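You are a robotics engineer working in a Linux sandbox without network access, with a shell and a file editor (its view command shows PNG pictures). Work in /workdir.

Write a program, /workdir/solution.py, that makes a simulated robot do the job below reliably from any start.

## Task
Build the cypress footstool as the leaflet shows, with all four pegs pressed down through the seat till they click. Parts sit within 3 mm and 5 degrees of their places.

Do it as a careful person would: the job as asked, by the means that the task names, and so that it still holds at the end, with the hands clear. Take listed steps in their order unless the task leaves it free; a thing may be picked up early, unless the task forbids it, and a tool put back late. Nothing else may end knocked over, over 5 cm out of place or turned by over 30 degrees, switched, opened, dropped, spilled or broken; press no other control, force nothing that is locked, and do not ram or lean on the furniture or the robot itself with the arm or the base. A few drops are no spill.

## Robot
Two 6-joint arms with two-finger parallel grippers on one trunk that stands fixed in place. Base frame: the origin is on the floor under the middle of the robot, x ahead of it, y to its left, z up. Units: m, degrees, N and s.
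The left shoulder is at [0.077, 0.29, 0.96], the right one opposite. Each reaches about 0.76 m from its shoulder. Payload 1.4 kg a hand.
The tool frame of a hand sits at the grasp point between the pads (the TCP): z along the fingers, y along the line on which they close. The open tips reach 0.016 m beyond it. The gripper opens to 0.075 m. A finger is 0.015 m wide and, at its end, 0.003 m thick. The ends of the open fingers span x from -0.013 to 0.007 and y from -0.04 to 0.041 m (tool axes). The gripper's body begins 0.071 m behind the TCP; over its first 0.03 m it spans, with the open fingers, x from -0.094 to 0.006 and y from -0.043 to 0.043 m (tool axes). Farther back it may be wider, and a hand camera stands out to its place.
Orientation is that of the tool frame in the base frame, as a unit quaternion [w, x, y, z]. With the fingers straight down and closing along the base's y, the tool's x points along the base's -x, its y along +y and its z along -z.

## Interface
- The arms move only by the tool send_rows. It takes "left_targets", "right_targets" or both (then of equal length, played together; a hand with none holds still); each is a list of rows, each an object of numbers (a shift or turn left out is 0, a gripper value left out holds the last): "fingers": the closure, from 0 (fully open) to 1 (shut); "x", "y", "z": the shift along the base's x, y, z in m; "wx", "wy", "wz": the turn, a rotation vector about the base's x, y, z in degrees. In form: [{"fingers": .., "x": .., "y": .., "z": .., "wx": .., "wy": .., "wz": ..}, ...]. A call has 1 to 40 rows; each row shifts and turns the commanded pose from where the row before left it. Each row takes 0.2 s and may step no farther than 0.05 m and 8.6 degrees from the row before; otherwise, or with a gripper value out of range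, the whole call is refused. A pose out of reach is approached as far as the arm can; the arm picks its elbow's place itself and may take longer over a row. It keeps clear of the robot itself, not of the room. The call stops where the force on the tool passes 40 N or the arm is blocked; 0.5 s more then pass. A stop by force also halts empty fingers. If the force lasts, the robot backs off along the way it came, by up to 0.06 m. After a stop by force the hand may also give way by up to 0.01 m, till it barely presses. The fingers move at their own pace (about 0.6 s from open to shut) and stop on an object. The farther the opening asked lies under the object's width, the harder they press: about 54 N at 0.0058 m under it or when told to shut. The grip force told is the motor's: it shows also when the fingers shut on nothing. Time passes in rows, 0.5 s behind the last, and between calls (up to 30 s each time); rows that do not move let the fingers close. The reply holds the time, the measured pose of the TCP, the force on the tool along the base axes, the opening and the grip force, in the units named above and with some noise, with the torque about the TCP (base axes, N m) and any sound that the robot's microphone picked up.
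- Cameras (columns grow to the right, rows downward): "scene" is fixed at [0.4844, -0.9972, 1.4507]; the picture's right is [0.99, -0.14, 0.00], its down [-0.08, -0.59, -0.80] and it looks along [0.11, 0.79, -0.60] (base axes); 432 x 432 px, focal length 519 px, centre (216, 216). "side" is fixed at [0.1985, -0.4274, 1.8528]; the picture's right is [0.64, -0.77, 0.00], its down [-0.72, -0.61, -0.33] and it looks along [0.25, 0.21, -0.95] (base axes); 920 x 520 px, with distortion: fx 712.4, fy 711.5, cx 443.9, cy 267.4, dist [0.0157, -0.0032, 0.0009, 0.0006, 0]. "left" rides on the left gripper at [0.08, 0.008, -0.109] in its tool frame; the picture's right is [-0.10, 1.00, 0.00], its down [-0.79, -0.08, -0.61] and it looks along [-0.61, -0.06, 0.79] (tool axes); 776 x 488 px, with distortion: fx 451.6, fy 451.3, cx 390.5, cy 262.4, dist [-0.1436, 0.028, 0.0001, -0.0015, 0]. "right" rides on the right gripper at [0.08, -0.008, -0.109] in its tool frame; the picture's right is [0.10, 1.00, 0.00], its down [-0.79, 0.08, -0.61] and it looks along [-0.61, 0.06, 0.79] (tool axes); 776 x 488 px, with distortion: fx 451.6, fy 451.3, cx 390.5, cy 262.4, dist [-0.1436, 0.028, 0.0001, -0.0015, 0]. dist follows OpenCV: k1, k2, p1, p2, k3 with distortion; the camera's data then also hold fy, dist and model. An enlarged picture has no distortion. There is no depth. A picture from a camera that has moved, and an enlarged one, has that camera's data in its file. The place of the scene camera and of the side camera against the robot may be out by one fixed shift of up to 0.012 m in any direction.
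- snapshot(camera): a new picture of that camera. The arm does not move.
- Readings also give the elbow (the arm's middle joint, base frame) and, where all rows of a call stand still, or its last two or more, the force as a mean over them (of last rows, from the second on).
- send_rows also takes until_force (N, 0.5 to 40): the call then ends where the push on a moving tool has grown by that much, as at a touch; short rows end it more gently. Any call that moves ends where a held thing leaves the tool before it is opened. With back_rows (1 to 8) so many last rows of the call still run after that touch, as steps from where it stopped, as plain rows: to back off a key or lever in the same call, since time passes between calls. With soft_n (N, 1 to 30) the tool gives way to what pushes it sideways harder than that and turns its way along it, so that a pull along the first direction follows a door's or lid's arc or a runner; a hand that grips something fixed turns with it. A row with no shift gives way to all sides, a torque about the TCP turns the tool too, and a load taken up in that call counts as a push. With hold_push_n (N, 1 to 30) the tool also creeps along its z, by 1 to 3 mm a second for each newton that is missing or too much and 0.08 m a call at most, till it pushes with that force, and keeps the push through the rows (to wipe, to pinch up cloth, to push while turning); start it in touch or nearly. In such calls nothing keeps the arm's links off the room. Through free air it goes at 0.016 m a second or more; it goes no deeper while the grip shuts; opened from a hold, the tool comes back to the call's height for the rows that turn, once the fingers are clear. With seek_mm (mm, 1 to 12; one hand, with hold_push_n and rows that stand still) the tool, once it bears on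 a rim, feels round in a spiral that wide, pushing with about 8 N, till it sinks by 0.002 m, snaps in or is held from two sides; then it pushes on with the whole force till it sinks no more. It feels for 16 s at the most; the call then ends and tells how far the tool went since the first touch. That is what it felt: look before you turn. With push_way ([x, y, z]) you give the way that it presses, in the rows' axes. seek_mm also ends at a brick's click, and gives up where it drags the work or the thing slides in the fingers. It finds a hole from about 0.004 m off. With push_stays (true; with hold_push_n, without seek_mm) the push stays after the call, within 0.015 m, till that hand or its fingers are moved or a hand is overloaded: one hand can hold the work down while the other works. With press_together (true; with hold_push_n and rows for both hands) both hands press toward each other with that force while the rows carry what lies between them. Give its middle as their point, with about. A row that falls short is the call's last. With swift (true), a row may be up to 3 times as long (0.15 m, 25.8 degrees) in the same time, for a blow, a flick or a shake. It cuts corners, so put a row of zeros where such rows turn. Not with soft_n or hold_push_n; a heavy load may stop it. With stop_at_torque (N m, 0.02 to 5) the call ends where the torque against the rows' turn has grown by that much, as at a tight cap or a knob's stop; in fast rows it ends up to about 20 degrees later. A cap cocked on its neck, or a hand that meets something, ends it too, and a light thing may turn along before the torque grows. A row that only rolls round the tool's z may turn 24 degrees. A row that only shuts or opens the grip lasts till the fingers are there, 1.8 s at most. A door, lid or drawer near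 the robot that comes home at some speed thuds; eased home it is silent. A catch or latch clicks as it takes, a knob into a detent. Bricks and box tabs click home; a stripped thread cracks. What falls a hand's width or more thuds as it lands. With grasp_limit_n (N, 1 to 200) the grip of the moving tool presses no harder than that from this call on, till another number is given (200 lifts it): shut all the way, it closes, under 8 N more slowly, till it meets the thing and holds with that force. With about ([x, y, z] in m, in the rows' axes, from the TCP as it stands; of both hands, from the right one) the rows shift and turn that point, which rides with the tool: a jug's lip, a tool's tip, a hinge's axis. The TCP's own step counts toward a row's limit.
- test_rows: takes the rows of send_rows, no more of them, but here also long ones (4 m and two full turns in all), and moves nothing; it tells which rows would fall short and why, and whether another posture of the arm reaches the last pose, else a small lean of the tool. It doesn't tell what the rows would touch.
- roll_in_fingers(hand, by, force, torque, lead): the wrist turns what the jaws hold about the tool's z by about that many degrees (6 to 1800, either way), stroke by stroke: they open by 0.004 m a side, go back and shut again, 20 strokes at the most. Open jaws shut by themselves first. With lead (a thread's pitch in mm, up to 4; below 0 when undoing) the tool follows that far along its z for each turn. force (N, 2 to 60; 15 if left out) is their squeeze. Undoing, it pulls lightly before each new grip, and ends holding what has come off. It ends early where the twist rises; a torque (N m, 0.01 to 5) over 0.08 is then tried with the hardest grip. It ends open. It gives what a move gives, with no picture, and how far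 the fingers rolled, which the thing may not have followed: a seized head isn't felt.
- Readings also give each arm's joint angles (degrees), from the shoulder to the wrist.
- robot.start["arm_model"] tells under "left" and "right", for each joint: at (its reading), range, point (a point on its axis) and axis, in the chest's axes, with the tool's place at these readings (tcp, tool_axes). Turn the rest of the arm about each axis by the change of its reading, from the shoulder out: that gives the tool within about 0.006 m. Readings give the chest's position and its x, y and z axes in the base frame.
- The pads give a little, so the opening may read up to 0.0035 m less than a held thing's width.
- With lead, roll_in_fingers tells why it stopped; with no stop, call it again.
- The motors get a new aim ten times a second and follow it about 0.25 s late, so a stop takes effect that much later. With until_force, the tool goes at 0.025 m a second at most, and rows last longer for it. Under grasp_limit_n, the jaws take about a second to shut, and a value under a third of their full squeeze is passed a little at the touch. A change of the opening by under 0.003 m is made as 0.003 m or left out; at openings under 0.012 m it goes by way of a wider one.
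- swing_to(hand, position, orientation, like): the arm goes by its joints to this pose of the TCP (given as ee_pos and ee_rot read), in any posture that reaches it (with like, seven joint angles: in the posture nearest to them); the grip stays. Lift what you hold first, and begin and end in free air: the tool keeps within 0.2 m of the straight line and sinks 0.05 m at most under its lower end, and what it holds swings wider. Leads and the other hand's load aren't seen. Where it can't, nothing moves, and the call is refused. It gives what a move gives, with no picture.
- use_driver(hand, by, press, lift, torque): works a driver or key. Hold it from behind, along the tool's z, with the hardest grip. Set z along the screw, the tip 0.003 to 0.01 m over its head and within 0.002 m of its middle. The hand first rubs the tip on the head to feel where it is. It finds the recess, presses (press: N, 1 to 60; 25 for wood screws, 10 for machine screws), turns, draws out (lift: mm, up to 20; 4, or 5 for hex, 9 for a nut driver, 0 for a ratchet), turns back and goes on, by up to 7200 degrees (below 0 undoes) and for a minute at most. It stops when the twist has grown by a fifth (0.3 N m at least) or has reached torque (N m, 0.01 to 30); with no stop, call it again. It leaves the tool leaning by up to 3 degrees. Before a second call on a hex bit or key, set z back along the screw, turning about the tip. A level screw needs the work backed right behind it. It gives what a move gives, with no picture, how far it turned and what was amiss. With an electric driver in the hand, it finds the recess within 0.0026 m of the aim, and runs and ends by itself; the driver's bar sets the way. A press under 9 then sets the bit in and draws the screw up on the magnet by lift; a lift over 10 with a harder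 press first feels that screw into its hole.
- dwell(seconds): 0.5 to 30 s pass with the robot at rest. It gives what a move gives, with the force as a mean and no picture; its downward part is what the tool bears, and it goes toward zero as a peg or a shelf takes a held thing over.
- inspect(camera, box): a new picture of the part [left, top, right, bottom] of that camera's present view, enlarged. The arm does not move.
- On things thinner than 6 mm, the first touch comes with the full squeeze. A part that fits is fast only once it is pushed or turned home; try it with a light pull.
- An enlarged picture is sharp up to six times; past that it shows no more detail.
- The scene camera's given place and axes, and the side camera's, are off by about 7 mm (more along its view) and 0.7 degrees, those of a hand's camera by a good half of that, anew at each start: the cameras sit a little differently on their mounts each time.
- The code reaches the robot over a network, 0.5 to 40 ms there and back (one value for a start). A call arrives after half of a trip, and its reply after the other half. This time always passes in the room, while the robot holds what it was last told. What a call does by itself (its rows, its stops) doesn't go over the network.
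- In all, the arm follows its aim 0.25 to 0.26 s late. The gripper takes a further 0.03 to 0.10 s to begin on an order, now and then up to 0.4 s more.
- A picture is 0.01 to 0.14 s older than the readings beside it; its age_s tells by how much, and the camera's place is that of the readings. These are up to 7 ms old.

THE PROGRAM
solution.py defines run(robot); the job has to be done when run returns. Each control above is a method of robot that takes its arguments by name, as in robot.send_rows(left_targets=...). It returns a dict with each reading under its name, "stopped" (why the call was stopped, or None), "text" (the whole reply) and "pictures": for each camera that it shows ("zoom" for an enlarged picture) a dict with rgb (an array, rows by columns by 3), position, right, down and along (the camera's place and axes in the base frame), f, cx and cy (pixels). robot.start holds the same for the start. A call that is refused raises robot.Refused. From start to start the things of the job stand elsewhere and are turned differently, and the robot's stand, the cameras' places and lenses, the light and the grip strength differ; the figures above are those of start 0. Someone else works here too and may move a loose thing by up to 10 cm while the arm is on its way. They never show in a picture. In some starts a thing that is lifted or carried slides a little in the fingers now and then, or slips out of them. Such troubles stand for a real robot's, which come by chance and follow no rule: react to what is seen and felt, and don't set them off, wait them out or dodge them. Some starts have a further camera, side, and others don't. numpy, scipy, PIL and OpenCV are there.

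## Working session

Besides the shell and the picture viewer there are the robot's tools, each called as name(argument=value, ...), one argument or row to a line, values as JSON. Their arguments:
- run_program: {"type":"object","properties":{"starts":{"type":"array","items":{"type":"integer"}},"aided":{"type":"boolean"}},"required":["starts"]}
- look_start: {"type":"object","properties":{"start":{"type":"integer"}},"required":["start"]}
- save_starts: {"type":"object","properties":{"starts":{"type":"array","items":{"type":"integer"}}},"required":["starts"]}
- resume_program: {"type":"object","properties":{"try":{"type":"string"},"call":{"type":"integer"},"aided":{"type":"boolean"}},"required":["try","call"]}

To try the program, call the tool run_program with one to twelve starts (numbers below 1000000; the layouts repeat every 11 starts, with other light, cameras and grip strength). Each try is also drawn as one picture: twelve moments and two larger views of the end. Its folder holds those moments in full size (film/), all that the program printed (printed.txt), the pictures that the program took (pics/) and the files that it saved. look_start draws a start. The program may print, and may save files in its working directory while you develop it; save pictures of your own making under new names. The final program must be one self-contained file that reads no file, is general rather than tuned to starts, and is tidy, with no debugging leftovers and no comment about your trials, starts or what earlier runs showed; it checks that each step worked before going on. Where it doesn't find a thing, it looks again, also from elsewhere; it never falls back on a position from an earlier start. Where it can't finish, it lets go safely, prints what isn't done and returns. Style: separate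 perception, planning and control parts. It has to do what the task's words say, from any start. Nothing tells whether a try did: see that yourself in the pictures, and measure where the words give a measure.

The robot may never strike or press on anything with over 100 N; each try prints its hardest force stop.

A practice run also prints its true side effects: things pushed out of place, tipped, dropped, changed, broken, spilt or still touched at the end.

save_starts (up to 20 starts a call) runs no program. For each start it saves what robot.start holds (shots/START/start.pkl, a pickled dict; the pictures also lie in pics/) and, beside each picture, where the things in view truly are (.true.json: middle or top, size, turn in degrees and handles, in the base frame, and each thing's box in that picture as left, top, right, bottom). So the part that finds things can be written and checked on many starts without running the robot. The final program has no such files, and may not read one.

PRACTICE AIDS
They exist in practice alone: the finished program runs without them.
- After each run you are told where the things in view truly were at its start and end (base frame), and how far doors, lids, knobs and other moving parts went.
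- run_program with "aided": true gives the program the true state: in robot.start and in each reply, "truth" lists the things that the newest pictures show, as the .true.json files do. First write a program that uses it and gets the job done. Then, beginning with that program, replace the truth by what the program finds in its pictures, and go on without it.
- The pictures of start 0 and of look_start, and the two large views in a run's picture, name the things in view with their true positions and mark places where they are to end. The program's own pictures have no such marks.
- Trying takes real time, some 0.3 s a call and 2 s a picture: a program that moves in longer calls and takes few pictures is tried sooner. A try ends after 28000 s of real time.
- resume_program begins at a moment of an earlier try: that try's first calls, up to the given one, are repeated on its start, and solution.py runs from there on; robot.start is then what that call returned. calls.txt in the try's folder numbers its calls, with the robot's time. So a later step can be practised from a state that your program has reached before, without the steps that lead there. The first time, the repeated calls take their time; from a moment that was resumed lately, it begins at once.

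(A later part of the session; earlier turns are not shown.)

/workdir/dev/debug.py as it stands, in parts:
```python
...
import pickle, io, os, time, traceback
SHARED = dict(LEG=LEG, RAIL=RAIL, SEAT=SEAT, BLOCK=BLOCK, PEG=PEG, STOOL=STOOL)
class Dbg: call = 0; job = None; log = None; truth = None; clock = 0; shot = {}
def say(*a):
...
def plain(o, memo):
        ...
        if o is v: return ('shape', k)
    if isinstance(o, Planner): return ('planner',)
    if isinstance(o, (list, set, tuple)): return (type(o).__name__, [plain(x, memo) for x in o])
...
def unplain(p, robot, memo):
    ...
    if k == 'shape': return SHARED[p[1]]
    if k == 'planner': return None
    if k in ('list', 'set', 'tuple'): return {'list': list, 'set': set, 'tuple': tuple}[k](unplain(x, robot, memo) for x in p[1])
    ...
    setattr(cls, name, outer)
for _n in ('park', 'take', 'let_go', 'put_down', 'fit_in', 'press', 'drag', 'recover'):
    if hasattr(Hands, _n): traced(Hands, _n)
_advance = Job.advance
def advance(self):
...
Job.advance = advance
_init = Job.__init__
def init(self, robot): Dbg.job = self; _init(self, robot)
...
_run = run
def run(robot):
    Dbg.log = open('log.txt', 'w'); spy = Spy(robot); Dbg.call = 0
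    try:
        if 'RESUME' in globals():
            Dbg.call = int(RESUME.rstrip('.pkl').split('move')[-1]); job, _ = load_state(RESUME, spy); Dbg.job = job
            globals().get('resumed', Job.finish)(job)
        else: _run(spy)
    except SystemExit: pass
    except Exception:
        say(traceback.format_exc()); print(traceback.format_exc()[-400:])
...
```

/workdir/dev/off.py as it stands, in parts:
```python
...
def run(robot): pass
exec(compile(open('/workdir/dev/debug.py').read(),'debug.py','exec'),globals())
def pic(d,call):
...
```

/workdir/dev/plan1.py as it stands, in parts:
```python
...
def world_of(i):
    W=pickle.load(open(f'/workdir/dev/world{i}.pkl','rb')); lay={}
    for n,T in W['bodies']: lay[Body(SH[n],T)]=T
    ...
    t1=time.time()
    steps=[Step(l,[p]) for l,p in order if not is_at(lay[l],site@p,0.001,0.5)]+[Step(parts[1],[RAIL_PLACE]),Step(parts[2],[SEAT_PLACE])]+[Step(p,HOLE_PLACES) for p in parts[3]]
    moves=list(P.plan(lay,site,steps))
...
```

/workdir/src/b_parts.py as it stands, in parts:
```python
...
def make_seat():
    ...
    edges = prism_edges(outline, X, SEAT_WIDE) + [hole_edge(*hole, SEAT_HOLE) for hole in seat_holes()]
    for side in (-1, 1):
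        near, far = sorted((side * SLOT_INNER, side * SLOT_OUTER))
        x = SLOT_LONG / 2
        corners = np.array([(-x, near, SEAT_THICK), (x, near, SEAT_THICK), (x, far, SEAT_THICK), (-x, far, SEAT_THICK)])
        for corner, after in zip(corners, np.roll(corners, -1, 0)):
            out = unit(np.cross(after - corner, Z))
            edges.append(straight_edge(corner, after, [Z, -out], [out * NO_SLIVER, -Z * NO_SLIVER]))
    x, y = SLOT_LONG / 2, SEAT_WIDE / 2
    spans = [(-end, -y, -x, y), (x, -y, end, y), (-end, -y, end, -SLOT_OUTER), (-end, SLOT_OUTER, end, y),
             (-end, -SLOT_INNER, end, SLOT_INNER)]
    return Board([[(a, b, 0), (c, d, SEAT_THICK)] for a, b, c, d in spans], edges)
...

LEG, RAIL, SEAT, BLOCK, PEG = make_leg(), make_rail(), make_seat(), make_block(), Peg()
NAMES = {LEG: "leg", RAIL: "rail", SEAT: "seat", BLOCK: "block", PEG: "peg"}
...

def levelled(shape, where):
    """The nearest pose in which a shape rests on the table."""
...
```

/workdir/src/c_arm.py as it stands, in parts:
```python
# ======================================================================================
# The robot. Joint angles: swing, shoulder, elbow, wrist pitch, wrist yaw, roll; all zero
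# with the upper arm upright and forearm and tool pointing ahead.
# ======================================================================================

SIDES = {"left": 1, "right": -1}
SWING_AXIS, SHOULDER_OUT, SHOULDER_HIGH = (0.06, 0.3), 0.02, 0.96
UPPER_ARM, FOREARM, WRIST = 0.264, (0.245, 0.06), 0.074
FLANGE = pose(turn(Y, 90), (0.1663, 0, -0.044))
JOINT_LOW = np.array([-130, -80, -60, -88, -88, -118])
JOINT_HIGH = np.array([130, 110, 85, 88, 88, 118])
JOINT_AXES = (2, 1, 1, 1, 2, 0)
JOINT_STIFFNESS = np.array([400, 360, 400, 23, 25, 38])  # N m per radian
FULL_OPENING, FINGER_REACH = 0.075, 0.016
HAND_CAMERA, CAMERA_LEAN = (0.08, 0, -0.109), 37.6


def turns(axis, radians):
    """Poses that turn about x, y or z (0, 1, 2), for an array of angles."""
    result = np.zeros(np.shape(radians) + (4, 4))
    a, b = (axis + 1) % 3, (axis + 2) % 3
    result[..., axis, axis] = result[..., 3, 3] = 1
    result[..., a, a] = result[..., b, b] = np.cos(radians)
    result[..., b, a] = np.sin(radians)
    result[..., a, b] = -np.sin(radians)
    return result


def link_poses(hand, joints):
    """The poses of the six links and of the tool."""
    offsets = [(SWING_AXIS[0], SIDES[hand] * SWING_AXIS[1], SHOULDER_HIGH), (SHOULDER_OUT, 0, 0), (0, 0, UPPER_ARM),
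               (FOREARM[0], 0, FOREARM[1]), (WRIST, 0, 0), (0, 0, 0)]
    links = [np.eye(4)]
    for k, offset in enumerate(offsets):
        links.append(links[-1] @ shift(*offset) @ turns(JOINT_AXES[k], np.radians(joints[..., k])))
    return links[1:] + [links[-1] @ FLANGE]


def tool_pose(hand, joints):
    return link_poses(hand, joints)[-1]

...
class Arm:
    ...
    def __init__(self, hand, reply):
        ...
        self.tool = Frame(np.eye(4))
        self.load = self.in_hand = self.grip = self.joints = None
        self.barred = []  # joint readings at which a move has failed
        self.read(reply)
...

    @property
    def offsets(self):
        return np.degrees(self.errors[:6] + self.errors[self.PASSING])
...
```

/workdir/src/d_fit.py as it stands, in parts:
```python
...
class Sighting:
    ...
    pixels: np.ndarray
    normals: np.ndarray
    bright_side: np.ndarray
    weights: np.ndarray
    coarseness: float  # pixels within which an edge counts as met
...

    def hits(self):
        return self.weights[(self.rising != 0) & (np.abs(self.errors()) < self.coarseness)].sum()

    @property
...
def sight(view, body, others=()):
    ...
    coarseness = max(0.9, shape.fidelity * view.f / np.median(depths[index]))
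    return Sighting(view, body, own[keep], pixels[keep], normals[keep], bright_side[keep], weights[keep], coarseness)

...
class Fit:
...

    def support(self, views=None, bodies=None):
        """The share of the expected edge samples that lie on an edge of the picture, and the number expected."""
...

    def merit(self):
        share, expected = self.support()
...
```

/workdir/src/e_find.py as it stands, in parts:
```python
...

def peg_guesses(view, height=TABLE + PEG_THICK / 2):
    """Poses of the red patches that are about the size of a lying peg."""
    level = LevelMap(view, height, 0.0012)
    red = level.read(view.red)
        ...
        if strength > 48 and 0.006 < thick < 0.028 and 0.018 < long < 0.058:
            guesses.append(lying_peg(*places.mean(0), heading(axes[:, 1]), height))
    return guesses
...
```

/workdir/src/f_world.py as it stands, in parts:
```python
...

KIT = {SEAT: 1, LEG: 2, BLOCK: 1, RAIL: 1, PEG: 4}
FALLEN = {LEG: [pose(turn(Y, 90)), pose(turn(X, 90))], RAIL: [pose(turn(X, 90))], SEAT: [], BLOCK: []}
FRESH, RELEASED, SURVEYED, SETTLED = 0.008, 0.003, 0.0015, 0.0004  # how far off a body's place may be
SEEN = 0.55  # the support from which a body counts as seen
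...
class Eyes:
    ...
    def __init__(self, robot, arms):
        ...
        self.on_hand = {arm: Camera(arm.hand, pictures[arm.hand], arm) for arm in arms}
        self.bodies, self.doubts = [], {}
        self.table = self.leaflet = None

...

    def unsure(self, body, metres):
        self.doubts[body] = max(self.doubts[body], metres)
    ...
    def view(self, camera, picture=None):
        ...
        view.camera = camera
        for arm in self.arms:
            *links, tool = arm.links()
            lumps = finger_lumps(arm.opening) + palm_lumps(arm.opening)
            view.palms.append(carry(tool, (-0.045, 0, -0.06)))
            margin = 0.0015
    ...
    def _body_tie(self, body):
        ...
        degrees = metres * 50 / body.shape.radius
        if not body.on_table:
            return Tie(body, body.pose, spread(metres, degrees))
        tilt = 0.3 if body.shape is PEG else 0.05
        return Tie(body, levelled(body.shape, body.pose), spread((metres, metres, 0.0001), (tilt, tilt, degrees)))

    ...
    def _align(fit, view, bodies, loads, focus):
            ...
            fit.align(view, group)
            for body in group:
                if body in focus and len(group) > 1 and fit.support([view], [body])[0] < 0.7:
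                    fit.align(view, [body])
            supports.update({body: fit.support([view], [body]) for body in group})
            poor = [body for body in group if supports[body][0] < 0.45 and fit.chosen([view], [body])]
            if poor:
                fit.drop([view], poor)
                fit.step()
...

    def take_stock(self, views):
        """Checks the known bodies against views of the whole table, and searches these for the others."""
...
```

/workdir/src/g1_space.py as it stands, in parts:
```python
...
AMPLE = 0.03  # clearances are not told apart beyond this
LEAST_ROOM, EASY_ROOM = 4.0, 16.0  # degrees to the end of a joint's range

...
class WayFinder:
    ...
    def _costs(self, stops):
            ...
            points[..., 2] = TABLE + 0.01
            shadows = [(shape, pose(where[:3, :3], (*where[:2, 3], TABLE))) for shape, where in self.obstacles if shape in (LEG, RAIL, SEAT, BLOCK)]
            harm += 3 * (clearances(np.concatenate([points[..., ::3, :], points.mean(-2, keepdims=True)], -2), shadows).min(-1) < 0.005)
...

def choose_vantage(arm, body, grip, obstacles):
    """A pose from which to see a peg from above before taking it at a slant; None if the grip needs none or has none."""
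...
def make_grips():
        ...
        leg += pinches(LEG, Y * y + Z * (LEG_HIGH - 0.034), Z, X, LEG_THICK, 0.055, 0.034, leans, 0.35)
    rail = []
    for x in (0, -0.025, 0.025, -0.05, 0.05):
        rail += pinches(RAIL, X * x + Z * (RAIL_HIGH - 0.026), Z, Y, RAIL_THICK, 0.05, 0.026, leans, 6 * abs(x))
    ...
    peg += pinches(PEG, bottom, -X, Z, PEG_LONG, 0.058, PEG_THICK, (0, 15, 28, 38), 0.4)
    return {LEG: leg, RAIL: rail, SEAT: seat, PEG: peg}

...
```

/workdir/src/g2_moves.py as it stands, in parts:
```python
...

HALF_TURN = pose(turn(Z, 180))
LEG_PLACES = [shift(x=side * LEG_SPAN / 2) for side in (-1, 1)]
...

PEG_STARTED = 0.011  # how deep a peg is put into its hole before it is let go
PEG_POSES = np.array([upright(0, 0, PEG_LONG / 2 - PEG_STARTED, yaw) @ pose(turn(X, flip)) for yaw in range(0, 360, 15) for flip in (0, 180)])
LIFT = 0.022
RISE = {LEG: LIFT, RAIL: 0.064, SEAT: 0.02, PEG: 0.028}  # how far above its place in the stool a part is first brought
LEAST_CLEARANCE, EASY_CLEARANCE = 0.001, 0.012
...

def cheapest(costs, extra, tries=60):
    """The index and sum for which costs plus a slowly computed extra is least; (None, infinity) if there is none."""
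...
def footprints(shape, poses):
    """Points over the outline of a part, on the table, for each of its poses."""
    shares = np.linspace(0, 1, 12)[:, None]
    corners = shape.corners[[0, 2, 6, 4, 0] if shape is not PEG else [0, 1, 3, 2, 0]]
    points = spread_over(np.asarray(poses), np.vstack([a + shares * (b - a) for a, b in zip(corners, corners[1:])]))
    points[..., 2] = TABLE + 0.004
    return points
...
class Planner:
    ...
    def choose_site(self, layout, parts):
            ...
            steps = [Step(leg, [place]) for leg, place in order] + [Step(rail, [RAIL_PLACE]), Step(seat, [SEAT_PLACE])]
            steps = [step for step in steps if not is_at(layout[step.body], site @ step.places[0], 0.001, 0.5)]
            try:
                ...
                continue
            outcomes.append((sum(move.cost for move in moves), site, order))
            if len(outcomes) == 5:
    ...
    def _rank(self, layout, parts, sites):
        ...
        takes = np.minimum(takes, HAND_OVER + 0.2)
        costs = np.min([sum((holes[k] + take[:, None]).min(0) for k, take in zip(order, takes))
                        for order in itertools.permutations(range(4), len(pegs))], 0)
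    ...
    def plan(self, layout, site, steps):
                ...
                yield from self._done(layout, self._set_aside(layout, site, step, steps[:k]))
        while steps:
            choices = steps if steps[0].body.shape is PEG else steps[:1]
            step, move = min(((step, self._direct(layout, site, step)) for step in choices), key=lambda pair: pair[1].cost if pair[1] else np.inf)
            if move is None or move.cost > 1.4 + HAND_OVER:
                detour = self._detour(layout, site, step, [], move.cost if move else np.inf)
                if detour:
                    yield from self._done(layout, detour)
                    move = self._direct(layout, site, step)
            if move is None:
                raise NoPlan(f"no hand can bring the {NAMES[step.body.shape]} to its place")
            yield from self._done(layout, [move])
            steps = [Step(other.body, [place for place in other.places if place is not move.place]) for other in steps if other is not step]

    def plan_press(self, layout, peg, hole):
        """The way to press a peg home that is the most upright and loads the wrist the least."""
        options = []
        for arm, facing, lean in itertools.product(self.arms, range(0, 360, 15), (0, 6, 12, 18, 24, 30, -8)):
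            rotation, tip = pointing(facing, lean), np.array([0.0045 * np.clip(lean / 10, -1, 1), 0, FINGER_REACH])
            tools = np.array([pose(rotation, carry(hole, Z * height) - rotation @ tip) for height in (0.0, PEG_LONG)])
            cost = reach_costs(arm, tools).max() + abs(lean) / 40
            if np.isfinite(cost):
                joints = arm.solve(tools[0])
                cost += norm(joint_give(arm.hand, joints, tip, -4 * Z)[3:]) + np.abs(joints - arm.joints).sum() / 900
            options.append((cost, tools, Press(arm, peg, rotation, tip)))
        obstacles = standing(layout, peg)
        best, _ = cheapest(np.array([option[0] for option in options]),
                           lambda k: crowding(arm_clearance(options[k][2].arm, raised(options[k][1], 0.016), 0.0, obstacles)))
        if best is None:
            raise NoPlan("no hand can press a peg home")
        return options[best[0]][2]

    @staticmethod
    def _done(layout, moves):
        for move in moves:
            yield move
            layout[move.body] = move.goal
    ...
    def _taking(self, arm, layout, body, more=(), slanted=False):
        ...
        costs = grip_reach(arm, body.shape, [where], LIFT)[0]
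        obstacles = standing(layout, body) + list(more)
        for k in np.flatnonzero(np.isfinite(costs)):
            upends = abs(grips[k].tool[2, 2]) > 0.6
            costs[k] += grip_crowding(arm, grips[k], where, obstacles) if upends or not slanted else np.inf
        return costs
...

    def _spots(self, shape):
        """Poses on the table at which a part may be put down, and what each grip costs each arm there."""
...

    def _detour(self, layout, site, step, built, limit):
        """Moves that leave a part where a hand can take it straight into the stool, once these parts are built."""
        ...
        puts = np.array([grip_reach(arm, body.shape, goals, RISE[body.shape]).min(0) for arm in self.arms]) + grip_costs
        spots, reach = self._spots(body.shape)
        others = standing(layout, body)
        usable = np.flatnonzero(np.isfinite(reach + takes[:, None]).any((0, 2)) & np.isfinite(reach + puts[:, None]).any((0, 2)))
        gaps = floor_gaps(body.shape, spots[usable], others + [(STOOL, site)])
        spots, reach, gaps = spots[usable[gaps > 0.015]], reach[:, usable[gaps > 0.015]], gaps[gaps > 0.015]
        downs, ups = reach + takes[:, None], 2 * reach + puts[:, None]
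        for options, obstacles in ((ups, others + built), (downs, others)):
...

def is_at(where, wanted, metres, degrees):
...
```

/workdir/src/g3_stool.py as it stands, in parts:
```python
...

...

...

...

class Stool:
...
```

```bash
cd /workdir; cat > /tmp/e5.py <<'E'
import sys; sys.path.insert(0,'/workdir/dev')
from edit import *
# ---------------- parts
f='src/b_parts.py'
cut(f,'LEG, RAIL, SEAT, BLOCK, PEG = make_leg()','    @property\n    def middle','''def joined(boards):
    """One shape from some (board, pose) pairs."""
    boxes = [box + place[:3, 3] for board, place in boards for box in board.boxes]
    return Board(boxes, [(board.points + place[:3, 3], board.tangents, board.normals, board.across) for board, place in boards])


LEG, RAIL, SEAT, BLOCK, PEG = make_leg(), make_rail(), make_seat(), make_block(), Peg()

# The places of the parts in the stool.
HALF_TURN = pose(turn(Z, 180))
LEG_PLACES = [shift(x=side * LEG_SPAN / 2) for side in (-1, 1)]
RAIL_PLACE = shift(z=LEG_HIGH - LEG_NOTCH_DEEP - RAIL_NOTCH_DEEP)
SEAT_PLACE = shift(z=LEG_HIGH - GROOVE_DEEP)
HOLE_PLACES = [SEAT_PLACE @ shift(*hole) for hole in seat_holes()]
PEG_LOOSE = 0.0225  # how deep a peg drops into its hole by itself

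STOOL = joined([(LEG, place) for place in LEG_PLACES] + [(RAIL, RAIL_PLACE), (SEAT, SEAT_PLACE)])
NAMES = {LEG: "leg", RAIL: "rail", SEAT: "seat", BLOCK: "block", PEG: "peg", STOOL: "stool"}


class Body(Frame):
    """A thing in the room; floor is the height of the level top on which it is known to rest, if any."""

    def __init__(self, shape, where, floor=TABLE):
        super().__init__(where)
        self.shape, self.floor = shape, floor

''')
cut(f,'def levelled(',None,'''def levelled(shape, where, floor=TABLE):
    """The nearest pose in which a shape rests on a level top."""
    axes = where[:3, :3].T
    if shape is PEG:
        return lying_peg(where[0, 3], where[1, 3], heading(axes[2]), floor)
    up = axes[np.abs(axes[:, 2]).argmax()]
    rotation = aligning(up * np.sign(up[2]), Z) @ where[:3, :3]
    lowest = (shape.corners @ rotation.T)[:, 2].min()
    return pose(rotation, (where[0, 3], where[1, 3], floor - lowest))


def lying_peg(x, y, facing, floor=TABLE):
    return upright(x, y, floor + PEG_THICK / 2, facing) @ pose(turn(Y, 90))


def standing_peg(hole, depth):
    return hole @ shift(z=PEG_LONG / 2 - depth)


def facing_like(where, wanted):
    """A board's pose, or the same turned half round, whichever is nearer to another pose."""
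    return where if where[:3, 0] @ wanted[:3, 0] > 0 else where @ HALF_TURN


def is_at(where, wanted, metres, degrees):
    """Whether a board is this near to a pose, either way round."""
    step, spin = distance(facing_like(where, wanted), wanted)
    return step <= metres and spin <= degrees
''')
# ---------------- fit: support in the weakest direction
f='src/d_fit.py'
sub(f,'''    def hits(self):
        return self.weights[(self.rising != 0) & (np.abs(self.errors()) < self.coarseness)].sum()
''','''    def met(self):
        return (self.rising != 0) & (np.abs(self.errors()) < self.coarseness)
''')
sub(f,'''    normals: np.ndarray
    bright_side''','''    normals: np.ndarray
    lengthwise: np.ndarray  # which samples would stay on their edge if the body slid along its longest side
    bright_side''')
sub(f,'''    return Sighting(view, body, own[keep], pixels[keep], normals[keep], bright_side[keep], weights[keep], coarseness)''','''    lengthwise = np.abs(tangents[index, shape.high[:2].argmax()]) > 0.9
    return Sighting(view, body, *(column[keep] for column in (own, pixels, normals, lengthwise, bright_side, weights)), coarseness)''')
cut(f,'    def support(self','    def merit(','''    def support(self, views=None, bodies=None, ends_only=False):
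        """The share of the expected edge samples that lie on an edge of the picture, and the number expected."""
        counted = [(s.weights * ~(s.lengthwise & ends_only), s.met()) for s in self.chosen(views, bodies)]
        expected = sum(weights.sum() for weights, _ in counted)
        return sum(weights[met].sum() for weights, met in counted) / max(expected, 1e-9), expected

''')
f='src/e_find.py'
sub(f,'def peg_guesses(view, height=TABLE + PEG_THICK / 2):','def peg_guesses(view, floor):')
sub(f,'level = LevelMap(view, height, 0.0012)','level = LevelMap(view, floor + PEG_THICK / 2, 0.0012)')
sub(f,'heading(axes[:, 1]), height))','heading(axes[:, 1]), floor))')
# ---------------- world
f='src/f_world.py'
cut(f,'KIT = {','FRESH,','''KIT = {SEAT: 1, LEG: 2, BLOCK: 1, RAIL: 1, PEG: 4}
FALLEN = {LEG: [pose(turn(Y, 90)), pose(turn(X, 90))], RAIL: [pose(turn(X, 90))]}
''')
sub(f,'''        self.bodies, self.doubts = [], {}
''','''        self.kit, self.bodies, self.doubts = dict(KIT), [], {}
''')
sub(f,'''    def unsure(self''','''    def add(self, body, metres):
        self.bodies.append(body)
        self.doubts[body] = metres

    def retire(self, body):
        """Stops looking for a body, which has become a part of another."""
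        self.bodies.remove(body)
        self.kit[body.shape] -= 1

    def unsure(self''')
sub(f,'''        if not body.on_table:
            return''','''        if body.floor is None:
            return''')
sub(f,'levelled(body.shape, body.pose), spread','levelled(body.shape, body.pose, body.floor), spread')
sub(f,'''            for body in group:
                if body in focus and len(group) > 1 and fit.support([view], [body])[0] < 0.7:
                    fit.align(view, [body])
            supports.update({body: fit.support([view], [body]) for body in group})
''','''            for body in group:
                if body in focus and len(group) > 1 and fit.support([view], [body])[0] < 0.7:
                    fit.align(view, [body])
                share, expected = fit.support([view], [body])
                ends_share, ends_expected = fit.support([view], [body], ends_only=True)
                supports[body] = min(share, ends_share + 0.15 + 1 / max(ends_expected, 1)), expected
''')
cut(f,'    def take_stock(',None,'''    def misplaced(self, views, trusted=()):
        """The bodies that are not where the views should show them."""
        loose = [body for body in self.bodies if body not in trusted]
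        supports = self.track(views, loose) if self.bodies else {}
        return [body for body in loose if body in supports and supports[body][0] < 0.45 and supports[body][1] > 8]

    def missing(self):
        return [shape for shape, count in self.kit.items() for _ in range(count - len(self.all(shape)))]

    def take_stock(self, views, trusted=()):
        """Checks the known bodies against some views, and searches these for the others."""
        self._weed(views, trusted)
        boards = [shape for shape in self.kit if shape is not PEG]
        for shapes, fallen in ((boards, False), ([PEG], False), (boards + [PEG], False), (FALLEN, True)):
            count = len(self.bodies)
            for k, view in enumerate(views):
                wanted = [shape for shape in shapes if shape in self.missing()]
                untried = self.table is None and PEG not in shapes
                if wanted and self.bodies and untried:
                    self.track([view])
                for shape in wanted:
                    self._adopt(self._guesses(shape, view, fallen), view, views[:k + 1] if untried else views)
            if len(self.bodies) > count:
                self._weed(views, trusted)
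        if self.table is None and self.bodies:
            self.track(views)
            self.table = find_table(views, self.bodies)
            self.leaflet = find_leaflet(views, self.table)

    def _weed(self, views, trusted):
        for body in self.misplaced(views, trusted):
            self.bodies.remove(body)

    def _guesses(self, shape, view, fallen):
        """Bodies of one shape that a view may show."""
        if shape is not PEG:
            rests = [shift(z=-TABLE) @ levelled(shape, rest) for rest in (FALLEN[shape] if fallen else [np.eye(4)])]
            return [Body(shape, guess) for rest in rests for guess in top_face_guesses(view, shape, rest, self.kit[shape] + 2)]
        guesses = [Body(PEG, guess) for guess in peg_guesses(view, TABLE)]
        for top in self.all(SEAT) + self.all(STOOL):
            floor = top.corners[:, 2].max()
            guesses += [Body(PEG, guess, floor) for guess in peg_guesses(view, floor)
                        if (np.abs(carry(inverse(top.pose), guess[:3, 3])[:2]) < top.shape.high[:2]).all()]
        return guesses + [Body(PEG, standing_peg(stool.pose @ hole, PEG_LOOSE), None) for stool in self.all(STOOL) for hole in HOLE_PLACES]

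    def _adopt(self, guesses, view, witnesses):
        """Takes on those guesses that the witnesses bear out, as far as bodies are missing."""
        found = []
        for body in guesses:
            if not self._is_taken(body):
                slack = (0.004, 0.5) if len(witnesses) == 1 or body.floor is None else (0.001, 0.2)
                sideways = 0.001 if body.floor is None else 0.005
                doubt = spread((sideways, sideways, slack[0]), (slack[1], slack[1], 0.3 / body.shape.radius))
                fit = Fit(witnesses, [Tie(body, body.pose, doubt)], self.bodies)
                share, expected = fit.refine([view], [body], (4, 3)).refine(witnesses, [body], (4, 2.5)).support()
                found.append(((share - 0.5) * math.sqrt(expected), body))
        for score, body in sorted(found, key=lambda entry: -entry[0]):
            if score > (0.4 if body.shape is PEG else 0.8) and body.shape in self.missing() and not self._is_taken(body):
                self.add(body, SURVEYED if body.floor is None else FRESH)

    def _is_taken(self, body):
        """Whether a body would stand partly inside one that is known."""
        inner = body.shape.middle + (body.shape.corners - body.shape.middle) * np.linspace(0, 0.7, 5)[:, None, None]
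        points = carry(body.pose, inner.reshape(-1, 3))
        for other in self.all(PEG) if body.floor is None else self.solids():
            local = carry(inverse(other.pose), points)[:, None]
            boxes = other.shape.boxes if body.shape is PEG else np.array([(other.shape.low, other.shape.high)])
            if ((local > boxes[:, 0]) & (local < boxes[:, 1])).all(2).any():
                return True
        return False
''')
# ---------------- grips, viewpoints
f='src/g1_space.py'
sub(f,'''    rail = []
''','''    for side in (-1, 1):
        horn, width = Y * side * (LEG_WIDE + LEG_NOTCH) / 4 + Z * LEG_HIGH, (LEG_WIDE - LEG_NOTCH) / 2
        for up in (X, -X):
            leg += pinches(LEG, horn - Z * 0.012 - up * 0.008, up, Y, width, 0.07, 0.019, (0, 15, 28), RIGHTING)
            slanted = pinches(LEG, horn - Z * 0.02 - up * 0.008, up, Y, width, 0.07, 0.019, (45,), RIGHTING)
            leg += [grip for grip in slanted if grip.tool[2, 2] < 0]
    leg += [grip for up in (Y, -Y) for grip in pinches(LEG, up * 0.02 + Z * 0.08, up, X, LEG_THICK, 0.055, 0.05, (0, 45), RIGHTING)]
    rail = [grip for up in (Y, -Y) for grip in pinches(RAIL, Z * RAIL_HIGH / 2 - up * 0.007, up, Z, RAIL_HIGH, 0.062, 0.016,
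                                                       (0, 15, 28, 45), RIGHTING)]
''')
sub(f,'''    return {LEG: leg, RAIL: rail, SEAT: seat, PEG: peg}''','''    stool = [Grip(SEAT_PLACE @ grip.tool, grip.width, grip.opening, grip.back_off, grip.cost) for grip in seat[:len(seat) // 5]]
    return {LEG: leg, RAIL: rail, SEAT: seat, PEG: peg, STOOL: stool}''')
sub(f,'LEAST_ROOM, EASY_ROOM','RIGHTING = 4.0  # the cost of the grips that serve to stand a fallen board up\nLEAST_ROOM, EASY_ROOM')
sub(f,'if shape in (LEG, RAIL, SEAT, BLOCK)]','if isinstance(shape, Board)]')
sub(f,'''def choose_vantage(''','''def choose_viewpoint(arm, target, obstacles, low=False):
    """Joint readings at which a hand's camera looks closely at a spot on the table; None if there are none."""
    outward = heading(target - [SWING_AXIS[0], SIDES[arm.hand] * SWING_AXIS[1], 0])
    stands = itertools.product((0.06, 0.09), (0.14, 0.18)) if low else itertools.product((0.2, 0.24, 0.16), (0.06, 0.12, 0.18))
    for (height, away), aside in itertools.product(stands, (0, 25, -25, 50, -50, 75, -75)):
        tool = camera_aimed(target + Z * height - away * turn(Z, outward + aside)[:, 0], target)
        if arm.room(arm.solve(tool)) >= LEAST_ROOM and arm_clearance(arm, [tool], FULL_OPENING, obstacles) > 0.02:
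            return arm.solve(tool)
    return None


def choose_retreat(arm, obstacles):
    """The pose to which a hand can go straight that leaves the table the farthest below it."""
    tool, options = arm.tool.pose, []
    inward = unit(np.array([SWING_AXIS[0], SIDES[arm.hand] * SWING_AXIS[1], tool[2, 3]]) - tool[:3, 3])
    least = min(arm_clearance(arm, [tool], round(arm.opening, 3), obstacles), 0.008) - 0.002
    for way, length in itertools.product((Z, Z + 0.5 * inward, Z - tool[:3, 2], Z - 0.5 * inward), (0.16, 0.12, 0.08, 0.04)):
        tools = np.array([shift(*way / way[2] * length * share) @ tool for share in np.linspace(0.1, 1, 10)])
        if tools[-1, 2, 3] < 1.0 and arm.room(arm.solve(tools)).min() > 0:
            if arm_clearance(arm, tools, round(arm.opening, 3), obstacles) >= least:
                options.append((length - 0.01 * norm(way[:2]), tools[-1]))
    return max(options, key=lambda option: option[0], default=(0, tool))[1]


def choose_vantage(''')
# ---------------- planner
f='src/g2_moves.py'
cut(f,'HALF_TURN = ','PEG_STARTED =','STOOL_ROOM = Shape([(STOOL.low, STOOL.high)])\n')
sub(f,'(STOOL, site)','(STOOL_ROOM, site)',0)
cut(f,'\n\ndef is_at(',None,'')
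sub(f,'LIFT = 0.022\n','LEG_FIT, PART_FIT = (0.0014, 0.8), (0.0025, 2.0)  # m and degrees by which the second leg and other boards may be off\nLIFT = 0.022\n')
sub(f,', 0.001, 0.5)',', *LEG_FIT)',0)
cut(f,'    shares = np.linspace(0, 1, 12)','    points[..., 2] = TABLE + 0.004','''    poses, shares = np.asarray(poses), np.linspace(0, 1, 12)[:, None]
    loops = shape.corners[[[0, 1, 3, 2, 0], [0, 1, 5, 4, 0], [0, 2, 6, 4, 0]]]
    outlines = np.array([np.vstack([a + shares * (b - a) for a, b in zip(loop, loop[1:])]) for loop in loops])
    points = spread_over(poses, outlines[np.abs(poses[:, 2, :3]).argmax(1)])
''')
cut(f,'        while steps:\n','    def plan_press(','''        while steps:
            choices = [(step, self._direct(layout, site, step)) for step in (steps if steps[0].body.shape is PEG else steps[:1])]
            for step, move in sorted(choices, key=lambda pair: pair[1].cost if pair[1] else np.inf):
                for _ in range(3):
                    cost = move.cost if move else np.inf
                    if cost < 1.4 + HAND_OVER or not (detour := self._detour(layout, site, step, [], cost)):
                        break
                    yield from self._done(layout, detour)
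                    move = self._direct(layout, site, step)
                if move:
                    break
            else:
                raise NoPlan(f"no hand can bring the {NAMES[step.body.shape]} to its place")
            yield from self._done(layout, [move])
            steps = [Step(other.body, [place for place in other.places if place is not move.place]) for other in steps if other is not step]

    def uncover(self, layout, stool, step):
        """A move of the pegged stool to where a peg that lies under it or against it can be put in."""
        spots, reach = self._spots(STOOL, False)
        takes = np.array([self._taking(arm, layout, stool) for arm in self.arms]) + grip_tables(STOOL)[2]
        costs = reach + takes[:, None]
        away = np.linalg.norm(spots[:, :2, 3] - layout[stool][:2, 3], axis=1) + 0.1 * (1 - spots[:, :3, 0] @ layout[stool][:3, 0])
        free = (floor_gaps(STOOL, spots, standing(layout, stool)) > 0.02) & np.isfinite(costs).any((0, 2))
        for spot in sorted(np.flatnonzero(free), key=lambda spot: away[spot])[:60:3]:
            try:
                list(self.plan({**layout, stool: spots[spot]}, spots[spot], [step]))
                self.plan_press({**layout, stool: spots[spot]}, step.body, spots[spot] @ step.places[0])
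            except NoPlan:
                continue
            arm, grip = np.unravel_index(costs[:, spot].argmin(), costs[:, spot].shape)
            if np.isfinite(grip_crowding(self.arms[arm], GRIPS[STOOL][grip], spots[spot], standing(layout, stool))):
                return Move(self.arms[arm], stool, GRIPS[STOOL][grip], spots[spot], costs[arm, spot, grip])
        raise NoPlan("a peg lies where no hand can take it")

''')
sub(f,'''        obstacles = standing(layout, body) + list(more)
''','''        obstacles = standing(layout, body) + list(more)
        if body.shape is PEG and where[2, 3] > TABLE + PEG_THICK:
            where = raised(where, 0.008)
''')
cut(f,'    def _spots(','    def _detour(','''    def _spots(self, shape, fallen):
        """Poses on the table at which a part may be put down, and what each grip costs each arm there."""
        if (shape, fallen) not in self.spots:
            rests = [turn(Y, 90)] if shape is PEG else [np.eye(3)]
            rests += [turn(axis, angle) for axis in ([Y] if shape is LEG else [X, Y]) for angle in (90, -90)] * fallen
            rests = [shift(*-(rest @ shape.middle) * [1, 1, 0]) @ levelled(shape, pose(rest)) for rest in rests]
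            grid = itertools.product(np.arange(0.28, 0.62, 0.025), np.arange(-0.45, 0.46, 0.03 + 0.015 * fallen), range(0, 360, 20))
            spots = (np.array([upright(x, y, 0, yaw) for x, y, yaw in grid])[:, None] @ np.array(rests)).reshape(-1, 4, 4)
            spots = spots[self.table.holds(footprints(shape, spots), 0.03 if shape is PEG else 0.01)]
            self.spots[shape, fallen] = spots, np.array([grip_reach(arm, shape, spots, LIFT) for arm in self.arms])
        return self.spots[shape, fallen]

''')
cut(f,'        spots, reach = self._spots(body.shape)','        downs, ups =','''        fallen = body.shape is not PEG and layout[body][2, 2] < 0.9
        spots, reach = self._spots(body.shape, fallen)
        others = standing(layout, body)
        usable = np.flatnonzero(np.isfinite(reach + takes[:, None]).any((0, 2)) & np.isfinite(reach + puts[:, None]).any((0, 2)) | fallen)
        gaps = floor_gaps(body.shape, spots[usable], others + [(STOOL_ROOM, site)])
        spots, reach, gaps = spots[usable[gaps > 0.015]], reach[:, usable[gaps > 0.015]], gaps[gaps > 0.015]
        if len(spots) == 0:
            return []
        for _ in range(2 * fallen):
            onward = (reach + puts[:, None]).min((0, 2)) + HAND_OVER
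            puts = np.minimum(puts, (reach + onward[:, None]).min(1) + grip_costs / 2)
''')
sub(f,'''        costs = np.min([sum((holes[k]''','''        feet = np.array([(SWING_AXIS[0], SIDES[arm.hand] * SWING_AXIS[1]) for arm in self.arms])
        stretch = np.linalg.norm((sites[:, None] @ HOLE_PLACES)[..., None, :2, 3] - feet, axis=-1).min(-1)
        costs = 12 * (stretch - EASY_PRESS).clip(0).sum(1)
        costs += np.min([sum((holes[k]''')
sub(f,'''            outcomes.append((sum(move.cost for move in moves), site, order))''','''            outcomes.append((sum(move.cost for move in moves) + press_costs(site[None])[0], site, order))''')
cut(f,'        feet = np.array([(SWING_AXIS[0]','        costs += np.min([sum((holes[k]','        costs = press_costs(sites)\n')
sub(f,'''def cheapest(''','''def press_costs(sites):
    """The cost of the holes that lie too far out for a hand to press from straight above."""
    holes = (sites[:, None] @ HOLE_PLACES)[..., :2, 3]
    stretch = np.hypot(holes[..., 0] - SWING_AXIS[0], np.abs(holes[..., 1]) - SWING_AXIS[1])
    return 12 * (stretch - 0.48).clip(0).sum(1)


def cheapest(''')
# ---------------- progress
f='src/g3_stool.py'
cut(f,'LEG_FIT, PART_FIT','def laid_over','SEAT_FIT = 0.0018  # how far the holes of the seat may be from those of the legs\n\n\n')
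cut(f,'class Stool:',None,'''class Progress:
    """Where the stool is built, and what is in it so far."""

    def __init__(self, site, order):
        self.site, self.order = site, order
        self.built = {}  # the boards that are in, with their places
        self.stool = None  # the four boards as one body, once they are all in
        self.pressed = set()  # the numbers of the holes whose pegs are home

    def frame(self, shape):
        """The stool's frame as it matters to the next part of this shape."""
        if self.stool is not None:
            return facing_like(self.stool.pose, self.site)
        poses, places = [facing_like(body.pose, self.site) for body in self.built][:2], list(self.built.values())[:2]
        if len(poses) < 2:
            return levelled(LEG, poses[0]) @ inverse(places[0]) if poses else self.site
        half_span = 0.01 if shape is RAIL else HOLE_SPAN / 2
        marks = np.array([(0, side * half_span, LEG_HIGH) for side in (-1, 1)])
        return laid_over(self.site, *(np.vstack([carry(where, marks) for where in frames]) for frames in (places, poses)))

    def review(self, bodies):
        """Finds which boards are in their places."""
        legs = [(body, place) for body in [*self.built, *bodies] for place in LEG_PLACES
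                if body in bodies and body.shape is LEG and is_at(body.pose, self.site @ place, 0.012, 5) and body.pose[2, 2] > 0.999]
        self.built = dict(legs[:1])
        bridged = any(body.shape is RAIL and body.middle[2] > TABLE + 0.09 and body.pose[2, 2] > 0.9 for body in bodies)
        for shape, fit in ((LEG, PART_FIT if bridged else LEG_FIT), (RAIL, PART_FIT), (SEAT, (SEAT_FIT, 1.5))) * bool(legs):
            step = self._next_board(bodies, shape)
            if not step or not is_at(step.body.pose, self.frame(shape) @ step.places[0], *fit):
                break
            self.built[step.body] = step.places[0]
        self.site = levelled(STOOL, self.frame(SEAT))

    def _next_board(self, bodies, shape):
        places = {LEG: [place for place in LEG_PLACES if not any(place is used for used in self.built.values())],
                  RAIL: [RAIL_PLACE], SEAT: [SEAT_PLACE]}[shape]
        return next((Step(body, places) for body in bodies if body.shape is shape and body not in self.built), None)

    def holes(self):
        return [self.frame(PEG) @ place for place in HOLE_PLACES]

    def filling(self, pegs):
        """Which loose peg stands in which hole, by the hole's number."""
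        return {k: peg for k, hole in enumerate(self.holes()) for peg in pegs if k not in self.pressed and peg_depth(peg, hole) is not None}

    def steps(self, bodies):
        """What is still to be put in, in the leaflet's order."""
        free = [place for k, place in enumerate(HOLE_PLACES) if k not in self.pressed]
        pegs = [Step(body, free) for body in bodies if body.shape is PEG]
        if self.stool is not None:
            return pegs
        legs = [Step(leg, [place]) for leg, place in self.order] if not self.built else [self._next_board(bodies, LEG)]
        return [step for step in legs + [self._next_board(bodies, shape) for shape in (RAIL, SEAT)] if step] + pegs
''')
# ---------------- control
f='src/h_control.py'
cut(f,'        for _ in range(30):','        bear(0.0)','''        for _ in range(30):
            force = min(force, max(arm.force[2] - idle_force, 0) + 2) + PUSH_STEP
            sent, reply = bear(force)
            home, clicked = clicked, clicked or any(sound in str(reply.get("heard")) for sound in ("click", "snap"))
            strayed = norm((carry(arm.tool.pose, tip) - carry(start, tip))[:2]) > 0.005
            if reply["stopped"]:
                return clicked
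            if home or strayed or force > HARDEST_PUSH or arm.tool.pose[2, 3] < start[2, 3] - deepest:
                break
''')
f='src/i_skills.py'
sub(f,'    squared[1, 3] = 0\n','    squared[1, 3] = inverse(grip.tool)[1, 3]\n')
sub(f,'(LIFT if body.on_table else RISE[body.shape])','(RISE[body.shape] if body.floor is None else LIFT)')
sub(f,'body.on_table = body.corners[:, 2].min() < TABLE + 0.01','body.floor = TABLE if body.corners[:, 2].min() < TABLE + 0.01 else None')
sub(f,'''        arm.load, arm.in_hand = body,''','''        arm.origin = body.pose
        arm.load, arm.in_hand = body,''')
sub('src/c_arm.py','self.load = self.in_hand = self.grip = self.joints = None','self.joints = None\n        self.load = self.in_hand = self.grip = self.origin = None  # what it holds, how, and where that was taken from')
sub(f,'''        arm.grip = grip
        if abs(arm.opening - grip.width + 0.001) > 0.004:
''','''        arm.grip = grip
        if abs(arm.opening - grip.width + 0.001) > 0.004:
            self.back_off(arm)
''')
cut(f,'    def let_go(','    def bring(','''    def back_off(self, arm):
        self.mover.set_opening(arm, arm.grip.opening)
        self.mover.settle(arm, arm.tool.pose @ shift(z=-arm.grip.back_off), 0.005)

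    def let_go(self, arm):
        body, arm.load = arm.load, None
        body.floor = TABLE if body.corners[:, 2].min() < TABLE + 0.01 else None
        self.eyes.unsure(body, RELEASED)
        self.back_off(arm)

    def withdraw(self, arm):
        """Lifts a hand away from the table, where things may no longer be as they were known."""
        goal = choose_retreat(arm, self.obstacles(arm))
        if goal[2, 3] > arm.tool.pose[2, 3] + 0.01:
            self.mover.slide(arm, goal)

''')
cut(f,'''        self.look(arm, focus, close)
        self.let_go(arm)''',None,'''        self.let_go(arm)
        for part in built:
            self.eyes.unsure(part, SURVEYED)
        if body.shape is PEG:
            body.pose = raised(aim(), PEG_STARTED - PEG_LOOSE)
        self.look(arm, focus, close)

    def press(self, move, hole, stool):
        """Presses a peg home; tells whether it clicked."""
        arm, peg = move.arm, move.body
        rise = PEG_LONG - peg_depth(peg, hole())
        close = around(hole()[:3, 3], 0.055)

        def over_peg(height):
            return pose(move.rotation, carry(hole(), Z * (rise + height)) - move.rotation @ move.tip)

        self.approach(arm, over_peg(0.018), 0.0)
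        self.look(arm, [stool])
        self.mover.settle(arm, over_peg(0.005), 0.001)
        self.look(arm, [stool])
        self.mover.settle(arm, over_peg(0.003), 0.0008)
        clicked = self.mover.push_down(arm, move.tip, rise + 0.014)
        self.mover.settle(arm, over_peg(0.018), 0.005)
        self.eyes.unsure(stool, RELEASED)
        if not clicked:
            self.eyes.unsure(peg, FRESH)
            self.look(arm, [stool, peg], close)
        return clicked

    def drag(self, move):
        arm, seat = move.arm, move.body
        self.eyes.unsure(seat, RELEASED)
        self.approach(arm, raised(seat.pose @ move.hook, 0.035), 0.0)
        self.look(arm, [seat])
        self.mover.settle(arm, raised(seat.pose @ move.hook, 0.016), 0.0015)
        self.look(arm, [seat])
        self.mover.settle(arm, seat.pose @ move.hook, 0.0015)
        pull = seat.pose[:3, :3] @ move.pull
        self.mover.slide(arm, shift(*pull) @ arm.tool.pose, 0.008)
        self.mover.settle(arm, shift(*-0.005 * unit(pull)) @ arm.tool.pose, 0.003)
        self.mover.settle(arm, raised(arm.tool.pose, 0.035), 0.005)
        seat.pose = move.goal
        self.eyes.unsure(seat, FRESH)
        self.look(arm, [seat])
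''')
open('/workdir/src/j_job.py','w').write('''# ======================================================================================
# The job.
# ======================================================================================

MOST_STEPS, MOST_TROUBLES = 70, 16
TABLE_POINTS = np.array([(x, y, TABLE) for x in (0.35, 0.5, 0.65) for y in (-0.4, -0.2, 0, 0.2, 0.4)])


class Stuck(Exception):
    """The job cannot be finished."""


class Job:
    def __init__(self, robot):
        self.robot = robot
        self.arms = [Arm(hand, robot.start) for hand in SIDES]
        self.eyes = Eyes(robot, self.arms)
        self.hands = Hands(robot, self.arms, self.eyes)
        self.planner = self.progress = None
        self.unsettled = True  # whether the table must be surveyed before the next step
        self.last_places = []  # where things were last known to be that have gone missing
        self.troubles = self.dead_ends = self.searches = 0

    def run(self):
        for _ in range(MOST_STEPS):
            try:
                if not self.step():
                    return
                self.dead_ends = 0
            except (Mishap, NoPlan) as trouble:
                self.note(trouble)

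    def note(self, trouble):
        print(f"Looking again: {trouble}.")
        self.unsettled = True
        self.troubles += 1
        self.dead_ends += isinstance(trouble, NoPlan)
        if isinstance(trouble, Dropped):
            self.last_places.append(trouble.body.middle)
            self.eyes.bodies.remove(trouble.body)
        if self.dead_ends == 2:
            for arm in self.arms:
                arm.barred.clear()
        if self.troubles > MOST_TROUBLES or self.dead_ends > 2:
            raise Stuck(str(trouble))

    def step(self):
        """Makes the next move; False if none is left."""
        surveyed = self.unsettled
        if self.unsettled:
            self.recover()
        self.review()
        progress = self.progress
        if len(progress.pressed) == len(HOLE_PLACES):
            return False
        for number, peg in progress.filling(self.eyes.all(PEG)).items():
            self.press(number, peg)
            return True
        move = self.next_move()
        arm, body = move.arm, move.body
        middle = carry(move.goal, body.shape.middle)
        self.hands.park(self.hands.other(arm), middle, [middle], [body.middle, middle])
        if not surveyed:
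            self.glance(self.hands.other(arm))
        if isinstance(move, Drag):
            self.hands.drag(move)
            return True
        self.hands.take(arm, body, move.grip)
        built = [progress.stool] if progress.stool else list(progress.built)
        if move.place is None or not built:
            self.hands.put_down(arm, move.goal)
        else:
            in_stool = inverse(progress.site) @ move.goal
            self.hands.fit_in(arm, lambda: progress.frame(body.shape) @ in_stool, built)
        return True

    def layout(self):
        return {body: body.pose for body in self.eyes.solids()}

    def review(self):
        """Works out how far the stool has come, choosing its place first if it has none."""
        eyes = self.eyes
        if self.progress is None:
            parts = eyes.all(LEG), *eyes.all(RAIL), *eyes.all(SEAT), eyes.all(PEG)
            self.progress = Progress(*self.planner.choose_site(self.layout(), parts))
        progress = self.progress
        if STOOL not in eyes.kit:
            progress.review(eyes.bodies)
            if len(progress.built) < 4:
                return
            for body in progress.built:
                eyes.retire(body)
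            eyes.kit[STOOL] = 1
            eyes.add(Body(STOOL, levelled(STOOL, body.pose @ inverse(SEAT_PLACE))), SURVEYED)
        progress.stool, = eyes.all(STOOL)
        progress.site = progress.frame(PEG)

    def next_move(self):
        progress = self.progress
        steps = progress.steps(self.eyes.bodies)
        if not steps:
            raise NoPlan("a peg is missing")
        try:
            return next(self.planner.plan(self.layout(), progress.site, steps))
        except NoPlan:
            if len({HOLE_PLACES[number][0, 3] for number in progress.pressed}) < 2:
                raise
            turned = inverse(progress.stool.pose) @ progress.site
            return self.planner.uncover(self.layout(), progress.stool, Step(steps[0].body, [turned @ place for place in steps[0].places]))

    def press(self, number, peg):
        progress = self.progress
        move = self.planner.plan_press(self.layout(), peg, progress.holes()[number])
        self.hands.park(self.hands.other(move.arm), peg.middle, [peg.middle], [peg.middle])
        if not self.hands.press(move, lambda: progress.holes()[number], progress.stool):
            move.arm.barred.append(move.arm.joints)
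            raise Mishap("a peg did not click")
        progress.pressed.add(number)
        self.eyes.retire(peg)

    def trusted(self):
        """The boards that the one on top of them vouches for."""
        built = list(self.progress.built) if self.progress else []
        return built[:2] if len(built) > 2 and built[2] in self.eyes.bodies else []

    def glance(self, idle_arm):
        """Checks that nothing has been moved since the last step."""
        views = [self.eyes.view(camera) for camera in (self.eyes.fixed[0], self.eyes.on_hand[idle_arm])]
        for body in self.eyes.misplaced(views, self.trusted()):
            raise Mishap(f"the {NAMES[body.shape]} is not where it was")

    def recover(self):
        """Clears the hands away, finds where everything is, and puts back what a hand still holds."""
        for arm in self.arms:
            self.hands.withdraw(arm)
        self.survey()
        for arm in self.arms:
            if arm.load is not None:
                self.hands.put_down(arm, arm.origin)
        if set(self.eyes.missing()) - {BLOCK}:
            self.search()
        for shape in set(self.eyes.missing()) - {BLOCK, PEG}:
            raise NoPlan(f"the {NAMES[shape]} is not to be seen")
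        self.planner = Planner(self.arms, self.eyes.table)
        if self.progress and self.progress.stool is None:
            self.progress.review(self.eyes.bodies)
            if len(self.progress.built) < 3:
                self.progress = None
        self.unsettled = False

    def survey(self):
        eyes = self.eyes
        idle = [arm for arm in self.arms if arm.load is None]
        for arm in idle:
            self.hands.park(arm, np.array([0.47, SIDES[arm.hand] * 0.2, TABLE]), TABLE_POINTS + 0.02 * Z)
        views = [eyes.view(camera) for camera in eyes.fixed]
        for camera in eyes.on_hand.values():
            picture = eyes.picture(camera)
            if eyes.table is None:
                camera.calibrate([picture, self.robot.start["pictures"][camera.name]])
            views.append(eyes.view(camera, picture))
        known = list(eyes.bodies)
        for body in known:
            eyes.unsure(body, SURVEYED)
        eyes.take_stock(views, self.trusted() + [arm.load for arm in self.arms])
        self.last_places += [body.middle for body in known if body not in eyes.bodies]

    def search(self):
        """Takes a hand's camera over the table, and down beside the stool, till nothing is missing."""
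        eyes = self.eyes
        self.searches += 1
        targets = [(np.r_[place[:2], TABLE], False) for place in self.last_places[::-1][:2]]
        if self.searches <= 3:
            targets += [(point, False) for point in TABLE_POINTS if point[0] != 0.5]
            targets += [(stool.pose[:3, 3], True) for stool in eyes.all(STOOL)]
        for target, low in targets:
            for arm in sorted(self.arms, key=lambda arm: -SIDES[arm.hand] * target[1]):
                self.hands.park(self.hands.other(arm), target, [target], [target])
                joints = choose_viewpoint(arm, target, self.hands.obstacles(arm), low)
                if joints is not None:
                    self.hands.travel(arm, joints)
                    eyes.take_stock([eyes.view(eyes.on_hand[arm])], eyes.bodies[:])
                    if not set(eyes.missing()) - {BLOCK}:
                        return
                    if not low:
                        break

    def leave(self):
        """Lets go of whatever is held, and takes the hands away."""
        for arm in self.arms:
            for action in (self.hands.set_free, self.hands.withdraw, self.rest):
                try:
                    action(arm)
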